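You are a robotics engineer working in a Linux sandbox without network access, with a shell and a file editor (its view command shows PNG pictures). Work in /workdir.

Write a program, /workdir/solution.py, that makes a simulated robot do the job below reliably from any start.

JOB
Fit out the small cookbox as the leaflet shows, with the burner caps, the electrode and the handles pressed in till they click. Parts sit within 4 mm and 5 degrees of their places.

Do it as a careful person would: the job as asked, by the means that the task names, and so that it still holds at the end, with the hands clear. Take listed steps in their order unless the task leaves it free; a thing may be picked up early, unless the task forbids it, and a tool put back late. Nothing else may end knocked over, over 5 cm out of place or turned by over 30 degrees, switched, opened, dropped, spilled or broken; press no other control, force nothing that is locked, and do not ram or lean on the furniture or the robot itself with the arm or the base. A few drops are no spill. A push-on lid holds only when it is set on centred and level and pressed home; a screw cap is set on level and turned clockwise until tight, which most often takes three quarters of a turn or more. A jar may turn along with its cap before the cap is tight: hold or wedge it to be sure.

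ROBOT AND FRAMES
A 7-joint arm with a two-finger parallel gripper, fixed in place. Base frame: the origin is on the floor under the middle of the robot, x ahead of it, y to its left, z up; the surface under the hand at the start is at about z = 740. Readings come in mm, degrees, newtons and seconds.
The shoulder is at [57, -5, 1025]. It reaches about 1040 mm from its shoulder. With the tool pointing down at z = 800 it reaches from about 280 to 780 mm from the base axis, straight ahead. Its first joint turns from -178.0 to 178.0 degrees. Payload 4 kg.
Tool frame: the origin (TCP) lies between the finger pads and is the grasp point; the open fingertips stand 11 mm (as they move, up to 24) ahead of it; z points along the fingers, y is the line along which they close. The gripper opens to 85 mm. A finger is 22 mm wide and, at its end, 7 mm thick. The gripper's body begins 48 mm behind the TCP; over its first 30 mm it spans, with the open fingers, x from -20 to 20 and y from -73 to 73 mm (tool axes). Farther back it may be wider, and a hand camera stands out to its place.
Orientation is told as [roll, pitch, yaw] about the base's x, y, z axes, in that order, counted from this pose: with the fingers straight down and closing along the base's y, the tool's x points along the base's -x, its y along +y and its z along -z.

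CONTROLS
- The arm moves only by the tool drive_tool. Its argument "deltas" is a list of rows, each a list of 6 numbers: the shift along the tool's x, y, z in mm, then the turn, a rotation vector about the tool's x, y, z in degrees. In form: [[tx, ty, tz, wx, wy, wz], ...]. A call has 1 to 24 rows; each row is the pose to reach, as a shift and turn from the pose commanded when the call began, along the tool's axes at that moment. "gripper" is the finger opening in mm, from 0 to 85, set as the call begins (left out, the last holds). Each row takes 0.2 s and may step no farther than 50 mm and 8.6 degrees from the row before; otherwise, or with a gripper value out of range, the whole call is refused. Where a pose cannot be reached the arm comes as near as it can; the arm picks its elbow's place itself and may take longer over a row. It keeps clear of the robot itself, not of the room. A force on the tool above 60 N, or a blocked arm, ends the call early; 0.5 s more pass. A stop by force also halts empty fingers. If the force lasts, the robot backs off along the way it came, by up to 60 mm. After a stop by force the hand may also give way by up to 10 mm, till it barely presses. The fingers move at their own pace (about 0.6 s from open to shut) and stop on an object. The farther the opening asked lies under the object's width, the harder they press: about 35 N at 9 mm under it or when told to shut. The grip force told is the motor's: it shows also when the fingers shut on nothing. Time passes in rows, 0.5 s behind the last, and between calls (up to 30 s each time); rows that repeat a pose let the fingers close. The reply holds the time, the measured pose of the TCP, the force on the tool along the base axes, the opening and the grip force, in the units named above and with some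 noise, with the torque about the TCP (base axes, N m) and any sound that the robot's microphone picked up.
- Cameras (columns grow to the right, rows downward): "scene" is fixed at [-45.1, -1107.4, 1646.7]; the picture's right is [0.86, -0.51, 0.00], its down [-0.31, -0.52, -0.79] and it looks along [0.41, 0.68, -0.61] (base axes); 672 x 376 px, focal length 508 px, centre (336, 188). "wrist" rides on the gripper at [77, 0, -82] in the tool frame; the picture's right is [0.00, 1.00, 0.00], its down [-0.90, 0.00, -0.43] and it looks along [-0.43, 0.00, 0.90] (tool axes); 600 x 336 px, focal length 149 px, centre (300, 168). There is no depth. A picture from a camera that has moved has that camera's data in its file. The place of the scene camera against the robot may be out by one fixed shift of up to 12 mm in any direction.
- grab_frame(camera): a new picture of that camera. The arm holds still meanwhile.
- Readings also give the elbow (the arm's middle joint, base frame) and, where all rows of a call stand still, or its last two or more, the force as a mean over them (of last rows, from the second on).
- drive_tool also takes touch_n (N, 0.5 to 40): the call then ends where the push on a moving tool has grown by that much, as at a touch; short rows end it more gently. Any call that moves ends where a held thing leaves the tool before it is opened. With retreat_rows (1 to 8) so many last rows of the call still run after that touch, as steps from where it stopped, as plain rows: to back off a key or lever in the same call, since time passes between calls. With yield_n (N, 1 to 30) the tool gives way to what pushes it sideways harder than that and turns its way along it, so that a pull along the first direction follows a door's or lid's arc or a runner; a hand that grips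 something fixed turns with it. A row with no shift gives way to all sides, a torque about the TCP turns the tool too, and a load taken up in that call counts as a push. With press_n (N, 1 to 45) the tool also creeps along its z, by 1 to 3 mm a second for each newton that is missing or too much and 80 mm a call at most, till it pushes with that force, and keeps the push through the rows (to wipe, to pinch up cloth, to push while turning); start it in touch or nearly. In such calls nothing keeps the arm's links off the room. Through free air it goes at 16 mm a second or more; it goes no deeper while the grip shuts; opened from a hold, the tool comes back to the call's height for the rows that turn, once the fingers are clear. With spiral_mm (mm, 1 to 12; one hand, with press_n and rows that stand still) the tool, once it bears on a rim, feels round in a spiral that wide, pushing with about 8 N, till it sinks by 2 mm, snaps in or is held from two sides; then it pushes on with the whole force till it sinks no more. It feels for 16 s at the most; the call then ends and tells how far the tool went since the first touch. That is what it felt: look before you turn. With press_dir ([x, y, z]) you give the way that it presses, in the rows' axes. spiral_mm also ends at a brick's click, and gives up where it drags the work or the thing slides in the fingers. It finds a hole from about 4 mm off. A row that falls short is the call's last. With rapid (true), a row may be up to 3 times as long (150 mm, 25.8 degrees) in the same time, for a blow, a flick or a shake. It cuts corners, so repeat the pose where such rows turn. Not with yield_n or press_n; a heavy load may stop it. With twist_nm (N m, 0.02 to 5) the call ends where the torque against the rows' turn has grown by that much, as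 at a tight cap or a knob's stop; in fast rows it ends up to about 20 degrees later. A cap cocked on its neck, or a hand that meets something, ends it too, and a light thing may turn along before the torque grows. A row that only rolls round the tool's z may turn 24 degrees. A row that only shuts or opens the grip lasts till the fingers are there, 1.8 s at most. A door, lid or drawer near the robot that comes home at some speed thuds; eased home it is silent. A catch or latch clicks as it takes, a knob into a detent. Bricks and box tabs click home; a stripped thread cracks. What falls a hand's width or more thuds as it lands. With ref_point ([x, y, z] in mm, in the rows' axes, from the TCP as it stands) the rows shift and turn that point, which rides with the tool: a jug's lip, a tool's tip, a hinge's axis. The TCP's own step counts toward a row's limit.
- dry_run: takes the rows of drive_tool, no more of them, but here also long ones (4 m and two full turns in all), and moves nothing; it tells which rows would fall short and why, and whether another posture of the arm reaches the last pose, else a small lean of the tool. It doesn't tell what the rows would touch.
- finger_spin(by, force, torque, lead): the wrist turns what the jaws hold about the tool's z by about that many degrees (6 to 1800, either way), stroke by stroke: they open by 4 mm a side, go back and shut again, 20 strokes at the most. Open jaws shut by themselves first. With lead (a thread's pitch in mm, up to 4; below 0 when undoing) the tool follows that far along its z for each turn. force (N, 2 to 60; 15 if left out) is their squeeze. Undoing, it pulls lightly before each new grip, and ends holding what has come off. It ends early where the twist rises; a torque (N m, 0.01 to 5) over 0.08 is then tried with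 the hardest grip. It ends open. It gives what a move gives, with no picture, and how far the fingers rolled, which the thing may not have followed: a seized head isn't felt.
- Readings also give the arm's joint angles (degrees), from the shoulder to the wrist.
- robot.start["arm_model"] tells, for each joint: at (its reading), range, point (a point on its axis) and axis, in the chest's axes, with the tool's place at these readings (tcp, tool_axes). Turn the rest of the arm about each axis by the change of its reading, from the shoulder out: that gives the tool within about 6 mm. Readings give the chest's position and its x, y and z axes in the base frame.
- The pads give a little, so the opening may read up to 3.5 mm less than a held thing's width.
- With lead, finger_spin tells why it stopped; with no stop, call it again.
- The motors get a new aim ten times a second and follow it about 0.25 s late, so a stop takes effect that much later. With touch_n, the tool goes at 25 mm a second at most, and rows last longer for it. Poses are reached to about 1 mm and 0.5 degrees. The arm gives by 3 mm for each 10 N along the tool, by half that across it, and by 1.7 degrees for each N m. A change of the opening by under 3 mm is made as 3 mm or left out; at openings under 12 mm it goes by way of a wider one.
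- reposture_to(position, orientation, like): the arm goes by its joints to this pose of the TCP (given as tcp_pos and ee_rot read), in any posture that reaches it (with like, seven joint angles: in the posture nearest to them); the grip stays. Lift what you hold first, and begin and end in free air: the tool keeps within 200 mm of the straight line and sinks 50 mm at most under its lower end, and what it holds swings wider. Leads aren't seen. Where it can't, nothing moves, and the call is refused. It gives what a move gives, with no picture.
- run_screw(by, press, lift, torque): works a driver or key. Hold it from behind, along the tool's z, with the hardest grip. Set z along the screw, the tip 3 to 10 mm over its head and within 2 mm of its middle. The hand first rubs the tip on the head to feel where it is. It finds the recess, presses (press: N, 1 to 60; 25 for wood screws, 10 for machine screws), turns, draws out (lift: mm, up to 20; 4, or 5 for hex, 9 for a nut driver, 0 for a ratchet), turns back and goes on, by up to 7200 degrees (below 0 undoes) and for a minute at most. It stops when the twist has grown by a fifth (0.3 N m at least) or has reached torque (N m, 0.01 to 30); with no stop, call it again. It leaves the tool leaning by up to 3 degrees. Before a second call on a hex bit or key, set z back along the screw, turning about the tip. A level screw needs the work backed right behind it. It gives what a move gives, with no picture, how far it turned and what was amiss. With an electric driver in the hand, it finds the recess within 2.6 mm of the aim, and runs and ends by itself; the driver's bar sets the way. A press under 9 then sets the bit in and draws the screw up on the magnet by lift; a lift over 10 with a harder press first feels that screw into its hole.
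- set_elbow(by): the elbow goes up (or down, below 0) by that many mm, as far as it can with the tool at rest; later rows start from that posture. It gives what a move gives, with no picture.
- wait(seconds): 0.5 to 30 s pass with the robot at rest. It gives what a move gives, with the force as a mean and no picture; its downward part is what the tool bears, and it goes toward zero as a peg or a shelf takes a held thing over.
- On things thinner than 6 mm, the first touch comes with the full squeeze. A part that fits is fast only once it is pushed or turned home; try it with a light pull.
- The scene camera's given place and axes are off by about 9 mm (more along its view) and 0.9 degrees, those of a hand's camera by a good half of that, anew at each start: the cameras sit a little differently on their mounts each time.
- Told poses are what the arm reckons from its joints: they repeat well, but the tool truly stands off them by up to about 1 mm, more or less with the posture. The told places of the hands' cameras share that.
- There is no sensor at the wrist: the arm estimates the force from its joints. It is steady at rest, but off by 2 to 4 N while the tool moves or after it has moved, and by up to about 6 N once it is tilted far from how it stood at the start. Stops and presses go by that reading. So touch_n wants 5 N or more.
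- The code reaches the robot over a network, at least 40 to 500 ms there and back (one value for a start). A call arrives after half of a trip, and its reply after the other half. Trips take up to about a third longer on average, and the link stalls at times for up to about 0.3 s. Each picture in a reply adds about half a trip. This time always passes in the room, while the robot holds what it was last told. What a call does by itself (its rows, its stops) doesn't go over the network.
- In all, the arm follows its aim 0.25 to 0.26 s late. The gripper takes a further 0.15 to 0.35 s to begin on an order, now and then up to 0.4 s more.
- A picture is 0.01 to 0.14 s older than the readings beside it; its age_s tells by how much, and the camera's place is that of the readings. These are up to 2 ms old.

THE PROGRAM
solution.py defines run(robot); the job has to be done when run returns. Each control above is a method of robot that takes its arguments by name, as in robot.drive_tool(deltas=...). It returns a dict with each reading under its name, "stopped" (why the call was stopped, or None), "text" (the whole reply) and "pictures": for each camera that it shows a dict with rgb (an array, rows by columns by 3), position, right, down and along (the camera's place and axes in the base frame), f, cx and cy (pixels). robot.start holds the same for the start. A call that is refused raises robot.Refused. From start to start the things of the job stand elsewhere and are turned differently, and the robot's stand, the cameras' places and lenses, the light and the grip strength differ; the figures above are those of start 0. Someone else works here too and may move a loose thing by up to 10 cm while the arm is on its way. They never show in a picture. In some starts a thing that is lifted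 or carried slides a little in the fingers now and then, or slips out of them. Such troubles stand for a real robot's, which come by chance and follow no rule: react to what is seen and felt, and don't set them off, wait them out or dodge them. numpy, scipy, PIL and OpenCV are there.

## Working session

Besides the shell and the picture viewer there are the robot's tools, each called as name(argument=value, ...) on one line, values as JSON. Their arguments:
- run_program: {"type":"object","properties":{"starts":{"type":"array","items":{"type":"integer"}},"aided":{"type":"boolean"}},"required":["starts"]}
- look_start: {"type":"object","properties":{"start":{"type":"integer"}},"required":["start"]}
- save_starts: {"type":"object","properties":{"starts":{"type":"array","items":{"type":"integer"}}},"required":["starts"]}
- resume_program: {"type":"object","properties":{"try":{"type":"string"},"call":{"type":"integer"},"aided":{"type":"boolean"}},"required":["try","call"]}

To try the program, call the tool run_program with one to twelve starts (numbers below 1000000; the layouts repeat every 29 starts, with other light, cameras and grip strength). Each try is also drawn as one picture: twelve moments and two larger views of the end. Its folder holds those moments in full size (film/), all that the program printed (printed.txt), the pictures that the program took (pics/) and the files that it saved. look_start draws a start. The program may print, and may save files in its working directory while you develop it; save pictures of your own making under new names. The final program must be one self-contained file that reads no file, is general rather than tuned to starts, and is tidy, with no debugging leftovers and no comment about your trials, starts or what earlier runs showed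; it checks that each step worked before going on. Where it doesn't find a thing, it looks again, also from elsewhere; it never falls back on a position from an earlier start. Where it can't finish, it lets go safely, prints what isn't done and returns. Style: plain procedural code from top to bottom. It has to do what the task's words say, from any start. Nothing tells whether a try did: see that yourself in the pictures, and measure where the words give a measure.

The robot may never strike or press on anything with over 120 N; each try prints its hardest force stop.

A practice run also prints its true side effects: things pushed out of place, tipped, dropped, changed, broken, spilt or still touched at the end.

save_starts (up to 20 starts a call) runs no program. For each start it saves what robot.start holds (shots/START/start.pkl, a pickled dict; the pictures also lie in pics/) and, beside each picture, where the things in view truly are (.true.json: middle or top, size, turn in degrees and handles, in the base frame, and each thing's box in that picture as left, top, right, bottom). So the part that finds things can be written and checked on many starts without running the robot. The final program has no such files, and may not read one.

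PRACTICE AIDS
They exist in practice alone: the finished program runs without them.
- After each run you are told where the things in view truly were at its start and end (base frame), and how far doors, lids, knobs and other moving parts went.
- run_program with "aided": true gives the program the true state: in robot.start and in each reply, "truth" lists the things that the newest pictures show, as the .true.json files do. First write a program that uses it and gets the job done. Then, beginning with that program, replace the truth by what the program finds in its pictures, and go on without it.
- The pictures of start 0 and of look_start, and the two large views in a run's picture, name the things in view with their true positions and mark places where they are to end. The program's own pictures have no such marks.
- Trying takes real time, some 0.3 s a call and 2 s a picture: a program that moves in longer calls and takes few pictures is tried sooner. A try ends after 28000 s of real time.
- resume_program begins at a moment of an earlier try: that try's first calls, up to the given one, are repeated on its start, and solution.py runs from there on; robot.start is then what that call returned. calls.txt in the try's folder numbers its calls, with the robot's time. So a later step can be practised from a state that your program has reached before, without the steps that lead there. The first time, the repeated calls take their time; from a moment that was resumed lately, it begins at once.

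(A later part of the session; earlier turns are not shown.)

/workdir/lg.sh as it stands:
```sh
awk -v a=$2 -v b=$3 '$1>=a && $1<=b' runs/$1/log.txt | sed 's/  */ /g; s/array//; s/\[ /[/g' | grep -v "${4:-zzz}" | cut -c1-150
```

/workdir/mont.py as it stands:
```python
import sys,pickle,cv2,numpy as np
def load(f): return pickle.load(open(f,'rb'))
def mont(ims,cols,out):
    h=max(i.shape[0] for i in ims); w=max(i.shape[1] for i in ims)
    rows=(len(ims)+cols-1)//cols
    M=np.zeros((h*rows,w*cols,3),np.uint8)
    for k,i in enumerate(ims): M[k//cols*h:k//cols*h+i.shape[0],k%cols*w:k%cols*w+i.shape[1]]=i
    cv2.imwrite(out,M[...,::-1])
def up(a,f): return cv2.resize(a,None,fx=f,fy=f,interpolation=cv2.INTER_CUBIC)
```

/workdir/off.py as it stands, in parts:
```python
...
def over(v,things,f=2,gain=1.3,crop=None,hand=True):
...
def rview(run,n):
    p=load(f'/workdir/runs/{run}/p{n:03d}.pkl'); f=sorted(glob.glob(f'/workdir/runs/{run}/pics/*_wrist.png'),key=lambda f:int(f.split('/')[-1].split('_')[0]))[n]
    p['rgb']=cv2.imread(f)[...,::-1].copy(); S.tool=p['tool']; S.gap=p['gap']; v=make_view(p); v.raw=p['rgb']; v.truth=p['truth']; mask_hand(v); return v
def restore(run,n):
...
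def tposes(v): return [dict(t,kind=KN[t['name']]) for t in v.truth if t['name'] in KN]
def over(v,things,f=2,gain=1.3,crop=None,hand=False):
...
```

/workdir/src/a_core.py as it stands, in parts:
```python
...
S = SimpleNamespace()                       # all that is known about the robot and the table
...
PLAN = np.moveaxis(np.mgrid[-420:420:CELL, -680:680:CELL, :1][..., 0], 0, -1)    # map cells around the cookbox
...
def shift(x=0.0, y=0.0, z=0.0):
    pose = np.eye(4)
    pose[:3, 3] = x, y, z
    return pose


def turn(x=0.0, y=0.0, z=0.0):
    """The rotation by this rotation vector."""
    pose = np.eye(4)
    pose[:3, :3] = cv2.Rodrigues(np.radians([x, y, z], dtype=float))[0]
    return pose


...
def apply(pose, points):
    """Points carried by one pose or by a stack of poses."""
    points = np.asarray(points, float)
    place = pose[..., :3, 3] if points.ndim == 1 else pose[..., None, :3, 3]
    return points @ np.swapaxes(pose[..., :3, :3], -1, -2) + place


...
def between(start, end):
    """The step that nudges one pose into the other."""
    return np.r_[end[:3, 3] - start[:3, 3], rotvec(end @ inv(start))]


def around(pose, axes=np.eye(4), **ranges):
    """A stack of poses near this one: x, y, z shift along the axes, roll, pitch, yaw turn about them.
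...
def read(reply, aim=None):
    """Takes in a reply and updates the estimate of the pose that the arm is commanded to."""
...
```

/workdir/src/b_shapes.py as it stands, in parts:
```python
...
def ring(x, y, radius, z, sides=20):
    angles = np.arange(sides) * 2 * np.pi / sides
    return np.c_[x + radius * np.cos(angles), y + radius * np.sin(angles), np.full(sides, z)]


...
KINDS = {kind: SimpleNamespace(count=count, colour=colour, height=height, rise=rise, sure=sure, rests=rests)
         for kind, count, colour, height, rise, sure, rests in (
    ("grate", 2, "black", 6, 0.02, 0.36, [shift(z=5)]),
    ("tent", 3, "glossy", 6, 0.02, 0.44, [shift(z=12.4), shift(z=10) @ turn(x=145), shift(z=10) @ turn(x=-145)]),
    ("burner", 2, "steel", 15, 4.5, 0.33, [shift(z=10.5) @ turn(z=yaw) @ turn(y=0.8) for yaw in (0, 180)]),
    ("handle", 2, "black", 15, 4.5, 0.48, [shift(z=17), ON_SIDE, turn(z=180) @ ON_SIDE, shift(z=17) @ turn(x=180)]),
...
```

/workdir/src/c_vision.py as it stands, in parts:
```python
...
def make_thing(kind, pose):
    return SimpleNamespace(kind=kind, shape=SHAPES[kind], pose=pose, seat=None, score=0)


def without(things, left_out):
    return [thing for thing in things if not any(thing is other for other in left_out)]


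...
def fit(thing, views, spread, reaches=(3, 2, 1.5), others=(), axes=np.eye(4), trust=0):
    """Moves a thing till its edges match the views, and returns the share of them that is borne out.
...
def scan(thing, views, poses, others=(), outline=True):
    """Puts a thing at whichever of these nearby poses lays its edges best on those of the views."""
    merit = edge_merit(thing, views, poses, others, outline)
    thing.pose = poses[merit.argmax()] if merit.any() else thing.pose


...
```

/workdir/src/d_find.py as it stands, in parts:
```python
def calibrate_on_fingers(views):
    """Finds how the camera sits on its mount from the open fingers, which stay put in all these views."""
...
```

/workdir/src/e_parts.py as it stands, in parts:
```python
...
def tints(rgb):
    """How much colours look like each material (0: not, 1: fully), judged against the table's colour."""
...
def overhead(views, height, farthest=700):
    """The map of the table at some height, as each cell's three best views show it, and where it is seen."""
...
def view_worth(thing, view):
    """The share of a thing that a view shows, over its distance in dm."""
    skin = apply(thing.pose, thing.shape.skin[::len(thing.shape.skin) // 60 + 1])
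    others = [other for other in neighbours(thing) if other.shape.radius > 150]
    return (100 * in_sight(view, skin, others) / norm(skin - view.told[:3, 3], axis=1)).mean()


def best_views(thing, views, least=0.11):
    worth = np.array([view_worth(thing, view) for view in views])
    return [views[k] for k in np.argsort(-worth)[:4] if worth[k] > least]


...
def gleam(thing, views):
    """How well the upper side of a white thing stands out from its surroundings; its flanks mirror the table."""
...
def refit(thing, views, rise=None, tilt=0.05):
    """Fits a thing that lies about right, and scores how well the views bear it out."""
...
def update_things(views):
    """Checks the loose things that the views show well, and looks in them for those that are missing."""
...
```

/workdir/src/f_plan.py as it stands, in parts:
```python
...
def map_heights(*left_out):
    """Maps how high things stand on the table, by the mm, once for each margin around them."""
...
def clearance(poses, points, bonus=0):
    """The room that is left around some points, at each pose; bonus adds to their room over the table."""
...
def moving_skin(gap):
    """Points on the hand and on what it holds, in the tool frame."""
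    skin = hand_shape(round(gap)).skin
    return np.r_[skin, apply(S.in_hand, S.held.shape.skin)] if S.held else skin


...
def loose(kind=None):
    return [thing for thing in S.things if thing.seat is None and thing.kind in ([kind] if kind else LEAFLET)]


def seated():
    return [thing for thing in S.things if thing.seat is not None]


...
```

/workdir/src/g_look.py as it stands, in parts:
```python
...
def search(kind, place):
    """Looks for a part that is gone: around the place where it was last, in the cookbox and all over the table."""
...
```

```bash
cd /workdir && export OMP_NUM_THREADS=1 OPENBLAS_NUM_THREADS=1 && cat > t18.py <<'E'
from off import *
run='022_start92'; ims=[]
restore(run,13); V=[rview(run,k) for k in range(1,14)]; B=S.frame; M=S.mount
def show(tag,box,s): print(tag,between(B,box.pose),between(np.eye(4),S.mount),'%.3f'%s)
print(B[:3,3])
print('fingers',calibrate_on_fingers(V[:9]),between(np.eye(4),S.mount),np.sqrt(np.diag(inv(S.mount_certainty)))); F=S.mount; C=S.mount_certainty
for dz in (-2,0,2,4):
  for W,name in (V[3:9],'six'),(V[3:],'ten'):
    S.mount,S.mount_certainty=F,C; box=make_thing('box',shift(z=dz)@B)
    show('%s dz %d'%(name,dz),box,fit(box,W,(20,20,3,0.001,0.001,5),(3,2,2,1.5,1.5),trust=0.3))
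    show('   again',box,fit(box,W,(20,20,3,0.001,0.001,5),(3,2,2,1.5,1.5),trust=0.3))
S.mount=M
mont([over(V[k],[make_thing('box',B)],f=3,crop=(apply(B,[0,0,50]),800,600)) for k in (3,6,10,12)],2,'v/a.png')
E
python t18.py
```

```text
[717.96 -58.28 739.85]
fingers 0.7364569043467988 [-5.25 -0.83  5.23  0.01 -0.02  0.03] [0.35 0.25 0.12 0.17 0.15 0.08]
six dz -2 [ 0.01  0.01  0.   -0.    0.    0.  ] [-5.56 -0.46  5.12  0.25  0.14  0.01] 0.436
   again [ 0.02  0.05 -0.01 -0.    0.   -0.01] [-5.53 -0.46  5.13  0.25  0.14  0.02] 0.436
ten dz -2 [-0.09 -0.24  0.05 -0.    0.   -0.26] [-4.86 -0.5   5.09  0.24 -0.13  0.19] 0.436
   again [-0.09 -0.23  0.03 -0.    0.   -0.28] [-4.83 -0.49  5.12  0.25 -0.14  0.2 ] 0.436
six dz 0 [-0.   -0.01 -0.   -0.    0.   -0.  ] [-5.54 -0.47  5.12  0.25  0.13  0.01] 0.435
   again [ 0.01  0.03 -0.01 -0.    0.   -0.01] [-5.52 -0.46  5.13  0.25  0.13  0.02] 0.436
ten dz 0 [-0.1  -0.26  0.07 -0.    0.   -0.25] [-4.89 -0.5   5.09  0.24 -0.13  0.17] 0.435
   again [-0.1  -0.24  0.04 -0.    0.   -0.26] [-4.86 -0.49  5.11  0.25 -0.13  0.18] 0.436
six dz 2 [-0.03 -0.1  -0.01 -0.    0.   -0.02] [-5.47 -0.48  5.12  0.24  0.1   0.01] 0.433
   again [-0.01 -0.05 -0.02 -0.    0.   -0.03] [-5.46 -0.47  5.13  0.24  0.1   0.02] 0.434
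ten dz 2 [-0.11 -0.29  0.1  -0.    0.   -0.24] [-4.92 -0.5   5.09  0.24 -0.12  0.15] 0.435
   again [-0.11 -0.26  0.05 -0.    0.   -0.24] [-4.89 -0.49  5.11  0.24 -0.13  0.16] 0.435
six dz 4 [-0.17 -0.54  0.22 -0.    0.   -0.23] [-4.97 -0.54  5.08  0.21 -0.14  0.08] 0.434
   again [-0.15 -0.52  0.12 -0.    0.   -0.23] [-4.96 -0.54  5.08  0.21 -0.14  0.09] 0.435
ten dz 4 [-0.21 -0.31  0.49 -0.    0.   -0.26] [-4.89 -0.6   5.1   0.18 -0.17  0.09] 0.423
   again [-0.22 -0.33  0.16 -0.    0.   -0.24] [-4.89 -0.57  5.1   0.19 -0.16  0.1 ] 0.432
```

View /workdir/v/a.png

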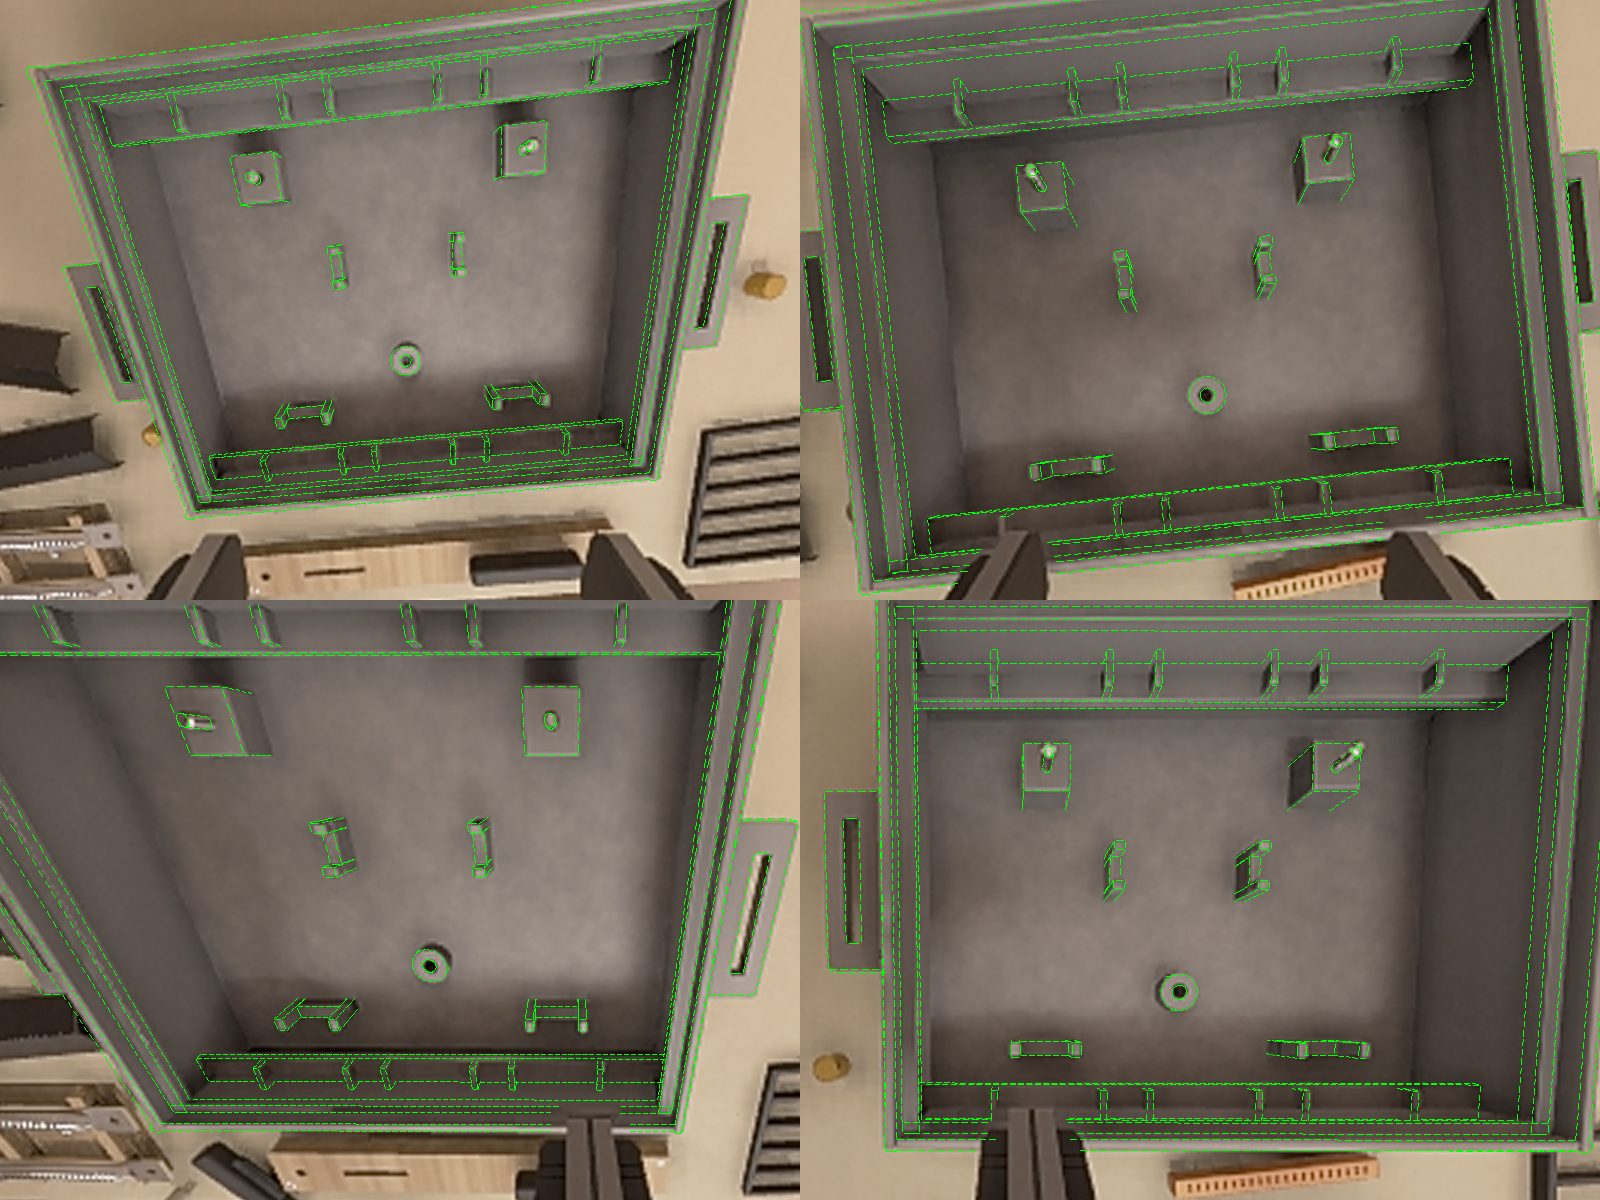

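```bash
cd /workdir && export OMP_NUM_THREADS=1 OPENBLAS_NUM_THREADS=1 && cat > t18.py <<'E'
from off import *
for run in sys.argv[1:]:
  restore(run,13); V=[rview(run,k) for k in range(1,14)]; B=S.frame; M=S.mount
  t=[t for v in V for t in tposes(v) if t['kind']=='box']; T=shift(*t[0]['centre'][:2],740)@turn(z=t[0]['yaw']+90)
  def show(tag,box,s): print(tag,between(T,box.pose),between(np.eye(4),S.mount),'%.3f'%s)
  print(run,'f',V[0].focal,'fingers',calibrate_on_fingers(V[:9]),between(np.eye(4),S.mount)); F=S.mount; C=S.mount_certainty
  for name,W,tilt,trust in ('now',V[3:9],.001,.3),('ten',V[3:],.001,.3),('ten free',V[3:],.001,30),('ten tilt',V[3:],1,.3),('tilt free',V[3:],1,30):
    S.mount,S.mount_certainty=F,C; box=make_thing('box',B)
    show('%-10s'%name,box,fit(box,W,(20,20,3,tilt,tilt,5),(3,3,2,2,2,1.5,1.5),trust=trust))
  S.mount=M
  for v in V[3:]:
    box=make_thing('box',B); s=fit(box,[v],(3,3,3,1,1,1),(3,3,2,2,1.5,1.5)); L=v.told@M
    print('   view',between(np.eye(4),inv(v.told)@T@inv(box.pose)@L),'%.2f'%s)
E
python t18.py 022_start92 022_start98
```

```text
022_start92 f 148.6 fingers 0.7364569043467988 [-5.25 -0.83  5.23  0.01 -0.02  0.03]
now        [-1.04  0.75 -0.14 -0.    0.    0.4 ] [-5.56 -0.46  5.12  0.25  0.15  0.  ] 0.436
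ten        [-1.14  0.47 -0.08 -0.    0.    0.13] [-4.88 -0.5   5.09  0.24 -0.13  0.18] 0.435
ten free   [-1.06  0.56 -0.64 -0.    0.    0.1 ] [-4.31 -0.29  5.72  0.34 -0.23  0.2 ] 0.440
ten tilt   [-1.29  0.47 -0.01 -0.19  0.17  0.16] [-4.99 -0.51  5.09  0.23 -0.1   0.12] 0.439
tilt free  [-1.17  0.54 -0.42 -0.11  0.15  0.12] [-4.4  -0.39  5.52  0.3  -0.2   0.15] 0.442
   view [-3.49 -0.97  4.91  0.37 -0.51  0.1 ] 0.57
   view [-4.    1.1   4.84  0.57 -0.07  0.26] 0.50
   view [-5.88  0.41  5.35  0.17  0.09  0.34] 0.54
   view [-2.89 -1.43  4.98  0.31 -0.25  0.46] 0.56
   view [-6.53 -1.01  5.62 -0.1  -0.05  0.21] 0.52
   view [-5.52 -2.6   6.01 -0.13 -0.34  0.1 ] 0.47
   view [-2.35 -1.21  4.94  0.36 -0.38  0.38] 0.59
   view [-3.17 -0.65  5.21  0.44 -0.47  0.  ] 0.58
   view [-3.86 -1.2   5.45  0.41 -0.38  0.08] 0.56
   view [-3.22 -1.52  5.23  0.37 -0.3   0.4 ] 0.57
022_start98 f 148.6 fingers 0.7465934921858937 [ 3.89  0.46 -3.47  0.05  0.47  0.26]
now        [ 0.26 -0.18  0.48  0.   -0.   -0.01] [ 3.57  0.79 -3.63  0.26  0.62  0.24] 0.545
ten        [ 0.3  -0.14  0.42  0.   -0.   -0.03] [ 3.64  0.76 -3.59  0.24  0.6   0.27] 0.567
ten free   [ 0.3  -0.14  0.13  0.   -0.   -0.02] [ 3.77  0.46 -3.37  0.2   0.58  0.25] 0.569
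ten tilt   [ 0.33 -0.13  0.41 -0.02 -0.03 -0.03] [ 3.63  0.77 -3.58  0.25  0.6   0.26] 0.568
tilt free  [ 0.33 -0.14  0.12 -0.   -0.03 -0.02] [ 3.77  0.51 -3.34  0.21  0.58  0.25] 0.569
   view [ 3.67  0.5  -3.03  0.19  0.56  0.23] 0.57
   view [ 3.46  0.52 -3.04  0.25  0.59  0.22] 0.52
   view [ 4.1   0.04 -3.37  0.18  0.54  0.19] 0.57
   view [ 3.43  0.57 -3.36  0.13  0.62  0.21] 0.58
   view [ 3.79  0.16 -3.33  0.2   0.63  0.23] 0.55
   view [ 3.51  0.4  -3.37  0.16  0.68  0.25] 0.48
   view [ 3.84  0.47 -3.3   0.11  0.56  0.2 ] 0.60
   view [ 3.39  0.69 -2.94  0.24  0.58  0.27] 0.62
   view [ 3.5   0.5  -2.98  0.15  0.63  0.24] 0.66
   view [ 3.97  0.56 -3.17  0.19  0.6   0.24] 0.58
```

```bash
cd /workdir && export OMP_NUM_THREADS=1 OPENBLAS_NUM_THREADS=1 && cat > t19.py <<'E'
from bench import *
out=[]
for run in sorted(glob.glob('runs/019*')+glob.glob('runs/02[012]*'))[int(sys.argv[1])::2]:
    run=run[5:]; anchor=None
    for l in open(f'runs/{run}/log.txt'):
        if '>>' in l: anchor=None
        m=re.search(r' p(\d+) +check_box',l)
        if not m: continue
        n=int(m.group(1)); restore(run,n)
        if not S.held: continue
        if anchor is None: anchor=S.box.pose
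        V=[rview(run,n)]; t=[t for v in V for t in tposes(v) if t['kind']=='box']
        if not t: continue
        T=shift(*t[0]['centre'][:2],740)@turn(z=t[0]['yaw']+90)
        base=shift(z=S.frame[2,3]-anchor[2,3])@anchor; others=seated()+[S.held]; R={}
        for name,dz,sz,sc in ('scan',0,.15,1),('plain',0,.15,0),('up',1.2,.15,0),('down',-1.2,.15,0),('free',0,.7,0):
            b=make_thing('box',shift(z=dz)@base)
            if sc: scan(b,V,around(base,base,x=(2,1),y=(2,1)),others,outline=False)
            s=fit(b,V,(1.5,1.5,sz,0.001,0.001,0.5),(3,2,1.5),others); R[name]=[*between(shift(),inv(T)@b.pose)[[0,1,2,5]],s]
        out.append((run,n,S.held.kind,between(shift(),inv(T)@base)[[0,1,2,5]],R))
pickle.dump(out,open(f'/tmp/cb{sys.argv[1]}.pkl','wb'))
E
time (python t19.py 0 & python t19.py 1; wait)
cat > t20.py <<'E'
import pickle,numpy as np
np.set_printoptions(suppress=True,precision=2,linewidth=200)
O=[o for k in '01' for o in pickle.load(open(f'/tmp/cb{k}.pkl','rb'))]
med={r:np.median([o[3] for o in O if o[0]==r],0) for r in {o[0] for o in O}}
for names in ['scan'],['plain'],['free'],['scan','plain'],['plain','up','down'],['scan','plain','up','down'],['free','scan']:
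    E=np.array([np.array(max((o[4][k] for k in names),key=lambda r:r[4])[:4])-med[o[0]] for o in O])
    bad=[(o[0][-7:],o[1],o[2],e[:3]) for o,e in zip(O,E) if np.abs(e[:2]).max()>1.6]
    print(names,len(E),E.std(0),len(bad),bad[:5])
E
python t20.py
```

```text
['scan'] 657 [0.36 0.6  0.25 0.12] 20 [('start74', 69, 'tube', array([ 2.  ,  4.22, -0.07])), ('start92', 80, 'tube', array([-0.48,  1.65,  0.48])), ('start92', 101, 'tent', array([ 1.25, -3.54, -0.26])), ('start92', 102, 'tent', array([ 1.39, -3.23, -0.27])), ('start92', 103, 'tent', array([ 1.56, -3.41, -0.14]))]
['plain'] 657 [0.42 0.33 0.33 0.12] 7 [('start76', 159, 'handle', array([ 2.97,  0.65, -0.17])), ('start76', 160, 'handle', array([ 2.6 , -0.16, -0.55])), ('start76', 161, 'handle', array([ 2.54,  0.09, -0.14])), ('start76', 162, 'handle', array([ 2.5 , -0.04, -0.37])), ('start76', 163, 'handle', array([ 2.47, -0.16, -0.61]))]
['free'] 657 [0.41 0.34 0.49 0.12] 7 [('start76', 160, 'handle', array([ 2.66,  0.06, -1.26])), ('start76', 161, 'handle', array([ 2.79,  0.08, -1.97])), ('start76', 162, 'handle', array([ 2.7 ,  0.12, -1.81])), ('start76', 163, 'handle', array([ 2.53,  0.07, -1.42])), ('start76', 174, 'handle', array([ 1.74,  0.53, -0.32]))]
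['scan', 'plain'] 657 [0.32 0.33 0.33 0.12] 3 [('start74', 69, 'tube', array([ 2.  ,  4.22, -0.07])), ('start92', 80, 'tube', array([-0.48,  1.65,  0.48])), ('start92', 244, 'grate', array([ 1.66,  1.53, -0.81]))]
['plain', 'up', 'down'] 657 [0.4  0.34 0.56 0.13] 6 [('start76', 160, 'handle', array([ 2.02, -0.09,  1.41])), ('start76', 161, 'handle', array([ 2.68, -0.33, -1.66])), ('start76', 162, 'handle', array([ 2.61, -0.18, -1.55])), ('start76', 163, 'handle', array([1.95, 0.  , 1.34])), ('start91', 133, 'grate', array([ 0.92,  1.72, -1.84]))]
['scan', 'plain', 'up', 'down'] 657 [0.32 0.35 0.54 0.12] 3 [('start91', 133, 'grate', array([ 0.92,  1.72, -1.84])), ('start74', 69, 'tube', array([ 2.  ,  4.22, -0.07])), ('start92', 80, 'tube', array([-0.48,  1.65,  0.48]))]
['free', 'scan'] 657 [0.32 0.35 0.46 0.12] 4 [('start76', 174, 'handle', array([ 1.74,  0.53, -0.32])), ('start74', 69, 'tube', array([ 2.  ,  4.22, -0.07])), ('start92', 80, 'tube', array([-0.48,  1.65,  0.48])), ('start92', 244, 'grate', array([ 1.72,  1.49, -1.05]))]
real	1m57.370s
user	3m46.766s
sys	0m0.589s
```

```bash
cd /workdir && export OMP_NUM_THREADS=1 OPENBLAS_NUM_THREADS=1 && cat t14.py; for r in 92 93; do grep -m1 update_things runs/022_start$r/log.txt | tr ';' '\n' | sed 's/  */ /g'; done; grep -n "electrode" runs/022_start93/log.txt | sed 's/  */ /g' | cut -c1-150 | head -8
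cat > t21.py <<'E'
from off import *
run=sys.argv[1]; restore(run,23); V=[rview(run,k) for k in [*range(4,10),*range(14,24)]]; S.things=[]
c,seen=overhead(V,int(sys.argv[3])); t=np.average(np.sort(tints(c)[sys.argv[2]],axis=0),0,(2,2,1))
f=lambda a:up(np.clip(a[::-1,::-1][60:380],0,255).astype(np.uint8),2)
print(S.table_colour)
mont([f(c[0]),f(np.repeat(t[...,None],3,2)*140+56)],1,'v/a.png')
E
python t21.py 022_start92 glossy 6
```

```text
from bench import *
for run in [r for r in sorted(os.listdir('runs')) if (r[:3] in sys.argv[1].split(',') or r in sys.argv) and r not in('017_start45','017_start54')]:
    n=int(re.search(r' p(\d+) +survey',open(f'runs/{run}/log.txt').read()).group(1))
    restore(run,n); V=[rview(run,k) for k in [*range(n-19,n-13),*range(n-9,n+1)]]; t0=time.time(); update_things(V)
    T=[t for v in V for t in tposes(v)]; o=[]
    for t in S.things:
        if 'rack' in t.kind: o.append('%s%s %.1f'%(t.kind[0],(inv(S.frame)@t.pose)[:2,3].round(),t.score))
        else:
            e=err(t,[x for x in T if x['kind']==t.kind])
            if e[0]>5 or abs(e[1])>20: o.append('BAD %s %.1f e%.0f/%.0f'%(t.kind,t.score,*e))
    print(run,len(S.things),*o,'%.0fs'%(time.time()-t0),flush=True)
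 77 c46 p23 update_things +grate [ 65.1 -381.9 5. ] yaw3 tilt0 s1.43 TRUE[ 0.3 -1.3 0.1] y-0.5 t0
 +grate [-184.9 -327.4 5. ] yaw93 tilt0 s1.42 TRUE[-0.3 1. 0.1] y0.2 t0
 +tent [-97. 331.2 12.4] yaw96 tilt0 s1.03 TRUE[ 0.4 0.7 -0.3] y-0.8 t0
 +tent [131.2 319.1 12.4] yaw99 tilt0 s0.69 TRUE[ 1. -0.7 -0.3] y-0.5 t0
 +tent [ -2.1 333.2 12.4] yaw74 tilt0 s0.69 TRUE[ 1.4 0.1 -0.3] y1.3 t0
 +burner [-217.3 327.3 19.3] yaw-91 tilt1 s1.15 TRUE[ 0.6 1.5 -0.2] y0.9 t1
 +burner [-164.1 327.8 15.7] yaw-89 tilt1 s1.07 TRUE[1.4 0.6 3.4] y-1.3 t1
 +handle [-241.8 188.8 9.6] yaw-152 tilt90 s1.44 TRUE[1.1 2.1 0.6] y-17.8 t90
 +handle [-11.8 281. 9.1] yaw76 tilt90 s1.13 TRUE[-228.9 -90.1 1.1] y24.6 t90
 +handle rack [-223.7 0. 0. ] yaw90 tilt0 s1.03 
 +burner rack [-191.3 325.7 0. ] yaw91 tilt0 s1.10 
 +tube [-148.1 -61.9 8.2] yaw95 tilt0 s1.30 TRUE[ 0.7 -0.8 -1.1] y0.2 t0
 +cap [ -20.2 -236.5 8.6] yaw20 tilt0 s1.74 TRUE[ 0.6 -0.1 0.6] t0
 +cap [-82.3 193.8 9.4] yaw20 tilt0 s1.48 TRUE[-0.3 0.1 -0.3] t0
 +electrode [-255.7 254.8 18.6] yaw0 tilt0 s1.41 TRUE[1.5 2.2 1.6] t0 [50s]
 96 c46 p23 update_things +grate [ 62.3 -269. 5. ] yaw176 tilt0 s1.45 TRUE[ 0.5 -0.6 0.2] y0.2 t0
 +grate [-162.7 -355.7 5. ] yaw94 tilt0 s1.11 TRUE[-0.8 -0.2 0.2] y-0.4 t0
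 +tent [ 39.4 307.9 12.4] yaw110 tilt0 s1.22 TRUE[ 1.1 -0.5 -0.2] y-0.3 t0
 +tent [-78.2 337.6 12.4] yaw85 tilt0 s1.17 TRUE[ 0.9 -0.8 -0.2] y0.3 t0
 +tent [155.2 252.2 12.4] yaw91 tilt0 s1.04 TRUE[ 1.2 -0.1 -0.2] y-0.2 t0
 +burner [-218.3 328.2 19.6] yaw-91 tilt1 s1.35 TRUE[-0. -0. -0.4] y0.3 t1
 +burner [-164.2 328.2 18.9] yaw-90 tilt1 s1.07 TRUE[-0.2 -0.2 0.3] y0.2 t1
 +handle [-130.4 -211.9 17.7] yaw5 tilt0 s1.27 TRUE[ 0.3 -0.1 -0.5] y-0.9 t0
 +handle [-223. 78. 22.2] yaw90 tilt0 s1.22 TRUE[0.9 0.3 1. ] y-0.2 t0
 +handle rack [-222.6 0.5 0. ] yaw90 tilt0 s1.21 
 +burner rack [-192.2 326.6 0. ] yaw90 tilt0 s1.07 
 +tube [-136.5 114.8 4.9] yaw96 tilt0 s1.67 TRUE[ 0.5 -0.8 2.3] y-0.2 t0
 +cap [-181.2 86.5 8.6] yaw-10 tilt0 s2.20 TRUE[ 0.1 -0.4 0.6] t0
 +cap [-135.3 -19.5 7.8] yaw20 tilt0 s1.85 TRUE[-0.2 -0.6 1.4] t0
 +electrode [-175.3 179.8 19.3] yaw8 tilt0 s0.74 TRUE[ 1.4 -0.7 0.9] t0 [53s]
5: 96 c46 p23 update_things +grate [ 62.3 -269. 5. ] yaw176 tilt0 s1.45 TRUE[ 0.5 -0.6 0.2] y0.2 t0; +grate [-162.7 -355.7 5. ] yaw94 tilt0 s1.11 TRUE
30: 265 c111 p46 update_things +electrode [-174.9 180.1 20.3] yaw-0 tilt0 s1.10 TRUE[ 1.1 -1. -0.1] t0; -electrode 
57: 405 c178 p66 study electrode [-175.2 180.3 20. ] yaw105 tilt0 s0.96 TRUE[ 1.3 -1.2 0.2] t0 views 3 
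58: 405 c178 p66 >> lay electrode cost 2.7 lean 0,0 grip [ 0. 0. 18.] to [-214. 460. 20.] yaw150 tilt0
71: 507 c214 p76 update_things -electrode [4s]
84: 556 c238 p83 next_move NONE electrode 
86: 568 c246 p87 hunt electrode [0. 0.2 0.1] yaw-0 tilt0 s0.00 TRUE[-213. 460. 20.1] t0 [9s]
88: 608 c266 p97 update_things +electrode [-215. 460.3 19.6] yaw-18 tilt0 s0.66 TRUE[ 2. -0.1 0.6] t0 [6s]
[146.17 122.89  97.37]
```

View /workdir/v/a.png

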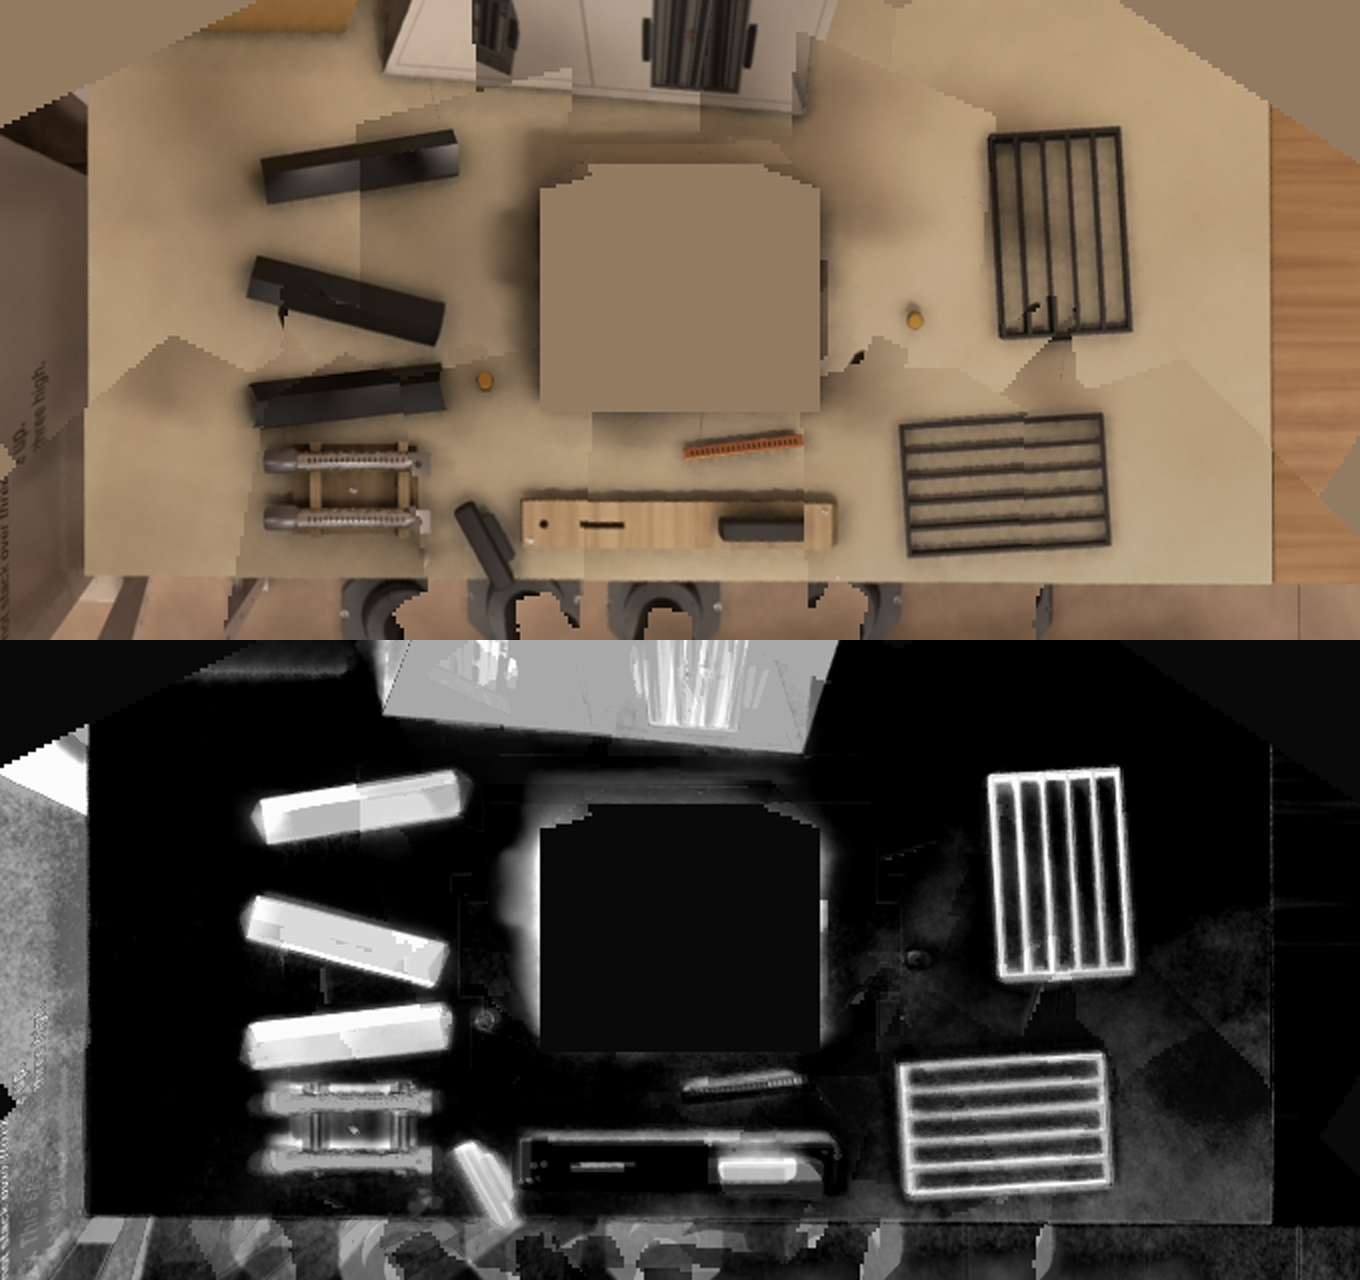

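```bash
cd /workdir && export OMP_NUM_THREADS=1 OPENBLAS_NUM_THREADS=1 && cat > t22.py <<'E'
from off import *
run='022_start93'; restore(run,76); e=[t for t in S.things if t.kind=='electrode'][0]; P=e.pose; ims=[]
for ns in (74,75,76),range(88,98),(98,99,100):
    V=[rview(run,k) for k in ns]; e.pose=P; W=best_views(e,V)
    print([round(view_worth(e,v),2) for v in W]); refit(e,W,0.02); print(e.score,gleam(e,W),[round(gleam(e,[v]),2) for v in W],between(P,e.pose))
    ims+=([over(v,[],f=6,crop=(P[:3,3],300,260)) for v in W]+[np.zeros((2,2,3),np.uint8)]*4)[:4]
mont(ims,4,'v/a.png')
E
python t22.py; bash lg.sh 022_start93 380 660 "check_box\|look_in" | cut -c1-130
```

```text
[np.float64(0.31)]
0.0 0.0 [np.float64(0.0)] [-1.04  1.33  0.   -0.   -0.    0.01]
[np.float64(0.41), np.float64(0.38), np.float64(0.28), np.float64(0.26)]
0.6570407231642779 0.9167671203613281 [np.float64(1.0), np.float64(0.89), np.float64(0.86), np.float64(0.92)] [-0.95  0.55  0.   -0.    0.    0.2 ]
[np.float64(0.69), np.float64(0.64), np.float64(0.63)]
0.6595762964218662 0.8546271324157715 [np.float64(0.81), np.float64(1.0), np.float64(0.76)] [-0.37  0.73  0.   -0.    0.   -0.05]
 380 c172 p63 confirm True cap s1.00 TRUE[0.8 -0.9 -0. ] t0 
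 380 c172 p63 seat True 
 405 c178 p66 study electrode [-175.2 180.3 20. ] yaw105 tilt0 s0.96 TRUE[1.3 -1.2 0.2] t0 views 3 
 405 c178 p66 >> lay electrode cost 2.7 lean 0,0 grip [0. 0. 18.] to [-214. 460. 20.] yaw150 tilt0
 427 c181 p67 reach_for (([0.2, -0.1, -0. ]), 's0.30', 'TRUE[1.3 -1.2 0.2] t0') 
 434 c185 p68 pick (True, 13.6) 
 445 c191 p69 feel (True, 'left -0.5', ([-214. , 459.6, 19.3])) 
 448 c193 p69 lay True 
 448 c193 p69 next_move NONE tube [15s]
 475 c200 p72 study tube [-136.6 114.8 7. ] yaw96 tilt0 s1.62 TRUE[0.6 -0.8 0.2] y-0.1 t0 views 3 
 475 c200 p72 >> slide tube cost 5.5 lean 0,0 grip [0. 8. 29.7] to [-155.2 171.8 7. ] yaw96 tilt0
 485 c203 p73 reach_for (([0., 0., 0.]), 's0.00', 'TRUE[0.6 -0.8 0.2] y-0.1 t0') 
 488 c204 p73 feel (True, 'left -0.1', '') 
 496 c208 p73 slide True 
 507 c214 p76 update_things -electrode [4s]
 507 c214 p76 study tube [-155.3 169.3 7. ] yaw96 tilt0 s1.86 TRUE[0.4 -1.3 0.2] y-0.0 t0 views 3 
 507 c214 p76 >> seat tube cost 0.4 lean 0,0 grip [0. 0. 19.5] to [20. 0.2 38. ] yaw-90 tilt0
 517 c217 p77 reach_for (([0.4, 0.4, 0. ]), 's0.69', 'TRUE[0.4 -1.3 0.2] y-0.0 t0') 
 525 c221 p78 pick (True, 12.0) 
 541 c228 p79 feel (True, 'left 1.1', ([20. , -0.1, 38.9])) 
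 556 c238 p83 note_if_seated True [20.1 0.7 38.5] yaw-90 tilt0 
 556 c238 p83 confirm True tube s1.71 TRUE[0.7 0.3 0.3] y-0.2 t0 
 556 c238 p83 seat True 
 556 c238 p83 next_move NONE electrode 
 568 c246 p87 hunt electrode [0. 0.2 0.1] yaw-0 tilt0 s0.00 TRUE[-213. 460. 20.1] t0 [9s]
 608 c266 p97 survey 10 
 608 c266 p97 update_things +electrode [-215. 460.3 19.6] yaw-18 tilt0 s0.66 TRUE[2. -0.1 0.6] t0 [6s]
 608 c266 p97 search electrode missing True [16s]
 627 c272 p100 update_things +electrode [-214.2 460.5 20.6] yaw17 tilt0 s0.75 TRUE[1.3 -0.3 -0.4] t0; -electrode 
 627 c272 p100 study electrode [-214.4 460.5 20. ] yaw104 tilt0 s0.73 TRUE[1.4 -0.3 0.2] t0 views 3 
 627 c272 p100 >> seat electrode cost 0.7 lean 0,0 grip [0. 0. 18.] to [-42.1 0.2 37.1] yaw60 tilt0
 637 c275 p101 reach_for (([0.1, 0. , -0. ]), 's0.36', 'TRUE[1.4 -0.3 0.2] t0') 
 646 c280 p102 pick (True, 14.1) 
 659 c286 p103 feel (True, 'left -1.5', ([-41.8, 0. , 38.5])) 
 659 c287 p103 ! heard: snap F [-9.6, 2.2, 29.1] gap 13.6 
```

View /workdir/v/a.png

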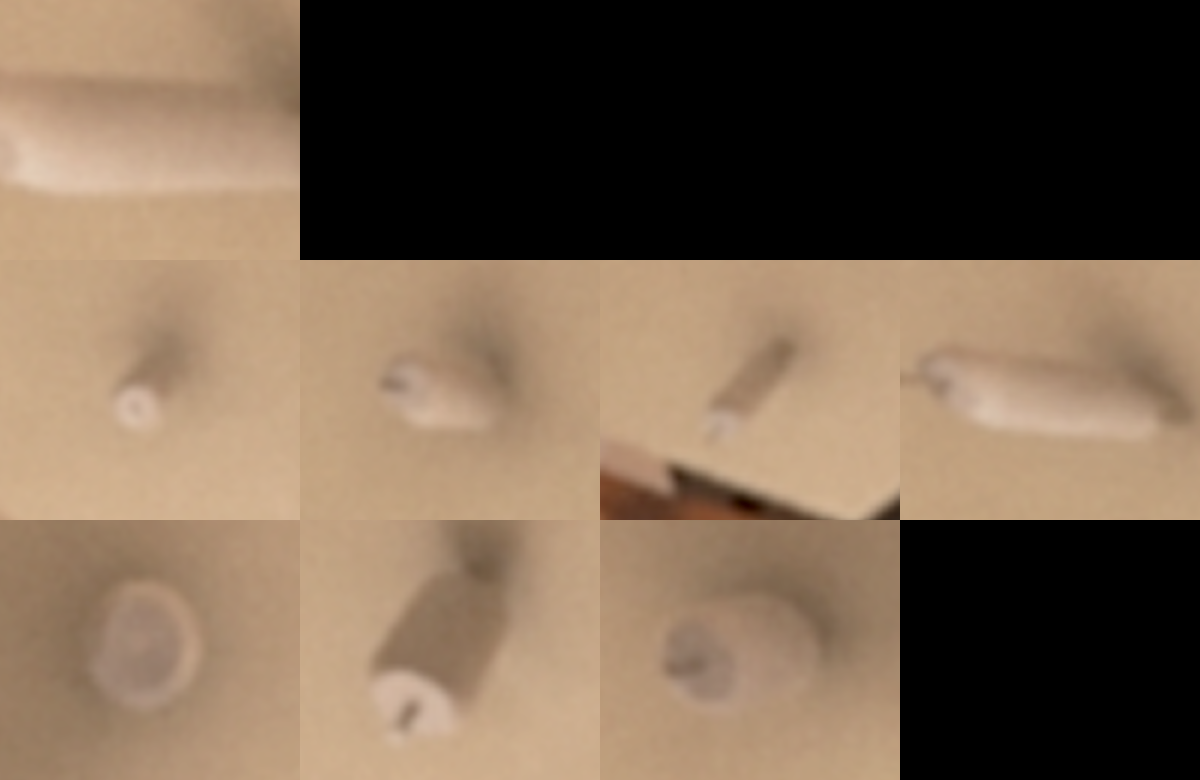

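```bash
cd /workdir && cat > t23.py <<'E'
import glob,re,numpy as np,collections
R=collections.defaultdict(list)
for f in sorted(glob.glob('runs/019*/log.txt')+glob.glob('runs/02*/log.txt')):
    for m in re.finditer(r'(\+|study )(\w+) \[[^\]]*\] yaw\S+ tilt\d+ s([\d.]+) TRUE\[([^\]]*)\]',open(f).read()):
        e=np.linalg.norm([float(x) for x in m.group(4).split()])
        if 'start88' in f or 'start72' in f: continue
        R[m.group(2),m.group(1),e<12].append(float(m.group(3)))
for k in sorted(R): v=np.sort(R[k]); print(k,len(v),v[:8] if k[2] else v[::-1][:10],np.median(v))
E
python t23.py
```

```text
('burner', '+', np.True_) 132 [0.6  0.77 0.79 0.86 0.86 0.9  0.9  0.92] 1.25
('burner', 'study ', np.False_) 2 [1.67 0.24] 0.955
('burner', 'study ', np.True_) 119 [0.82 0.87 0.91 0.91 0.93 0.99 1.01 1.04] 1.34
('cap', '+', np.False_) 6 [2.36 2.17 2.1  2.05 1.96 0.54] 2.075
('cap', '+', np.True_) 91 [1.48 1.68 1.7  1.71 1.74 1.76 1.77 1.79] 2.2
('cap', 'study ', np.True_) 99 [1.23 1.39 1.41 1.45 1.59 1.59 1.62 1.69] 2.15
('electrode', '+', np.True_) 61 [0.55 0.57 0.6  0.63 0.64 0.65 0.66 0.67] 1.12
('electrode', 'study ', np.False_) 1 [0.11] 0.11
('electrode', 'study ', np.True_) 62 [0.52 0.66 0.73 0.78 0.87 0.92 0.96 0.98] 1.4249999999999998
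('grate', '+', np.True_) 95 [1.02 1.09 1.11 1.18 1.21 1.24 1.24 1.3 ] 1.72
('grate', 'study ', np.True_) 103 [1.3  1.33 1.4  1.44 1.5  1.58 1.67 1.67] 2.01
('handle', '+', np.False_) 6 [1.68 1.59 1.22 1.19 1.13 1.08] 1.205
('handle', '+', np.True_) 111 [0.8  0.81 0.89 0.95 0.97 0.99 0.99 1.02] 1.44
('handle', 'study ', np.True_) 128 [0.98 1.03 1.06 1.13 1.15 1.17 1.24 1.25] 1.6549999999999998
('tent', '+', np.False_) 1 [0.98] 0.98
('tent', '+', np.True_) 159 [0.66 0.69 0.69 0.97 0.98 1.   1.03 1.04] 1.47
('tent', 'study ', np.False_) 1 [1.16] 1.16
('tent', 'study ', np.True_) 173 [1.11 1.14 1.14 1.17 1.19 1.2  1.22 1.22] 1.62
('tube', '+', np.False_) 1 [1.25] 1.25
('tube', '+', np.True_) 50 [0.48 0.65 1.25 1.3  1.31 1.34 1.34 1.37] 1.98
('tube', 'study ', np.True_) 79 [1.23 1.25 1.25 1.26 1.3  1.38 1.39 1.41] 1.85
```

```bash
cd /workdir && export OMP_NUM_THREADS=1 OPENBLAS_NUM_THREADS=1 && cat > t24.py <<'E'
from bench import *
ALL=dict(KINDS)
class K(dict):
    def items(s): return [('electrode',s['electrode'])]
import off,bench
off.KINDS=K(ALL)
for run in sorted(glob.glob('runs/019*')+glob.glob('runs/02[012]*'))[int(sys.argv[1])::2]:
    run=run[5:]; n=int(re.search(r' p(\d+) +survey',open(f'runs/{run}/log.txt').read()).group(1))
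    restore(run,n+1); V=[rview(run,k) for k in [*range(n-19,n-13),*range(n-9,n+1)]]
    e=loose('electrode'); S.things=without(S.things,e); S.mistaken=e+[make_thing('electrode',shift(*d)@x.pose) for x in e for d in ring(0,0,22,0,8)]; update_things(V)
    print(run[-7:],['%.2f'%x.score for x in e],[('%.2f'%x.score,(inv(S.frame)@x.pose)[:3,3].round(),round(norm(x.pose[:3,3]-e[0].pose[:3,3])) if e else 0) for x in loose('electrode')],flush=True)
E
python t24.py 0 > /tmp/a.txt & python t24.py 1 > /tmp/b.txt; wait; cat /tmp/a.txt /tmp/b.txt | grep -v '\[\]$'; cat /tmp/a.txt /tmp/b.txt | wc -l
```

```text
start63 ['1.16'] [('0.50', array([188., 575.,  19.]), 548)]
start62 ['1.72'] [('0.41', array([-280.,  564.,   23.]), 671)]
start92 ['1.41'] [('0.42', array([186., 575.,  19.]), 545)]
48
```

```bash
cd /workdir && export OMP_NUM_THREADS=1 OPENBLAS_NUM_THREADS=1 && cat > t25.py <<'E'
from off import *
run='022_start88'
for n in 151,153:
    restore(run,n); S.things=[t for t in S.things if t.seat is not None or 'rack' in t.kind]; map_heights(); sk=moving_skin(S.gap)
    for dz in (-200,-150,-100,0):
        P=shift(z=dz)@S.tool; c=clearance(shift(),apply(P,sk)[:,None]); print(n,dz,c.min(),apply(inv(S.frame)@P,sk[c.argmin()]))
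print(PLAN[0,np.flatnonzero(S.tall[100]<900)[[0,-1]],1])
E
python t25.py
```

```text
151 -200 4.0 [-243.19  300.02    6.97]
151 -150 6.0 [-257.16  631.72  224.07]
151 -100 6.0 [-257.16  631.72  274.07]
151 0 6.0 [-257.16  631.72  374.07]
153 -200 0.6888972311273847 [-182.12  485.78    0.69]
153 -150 25.0 [-95.3  534.99 442.21]
153 -100 25.0 [-95.3  534.99 492.21]
153 0 25.0 [-95.3  534.99 592.21]
[-636  638]
```

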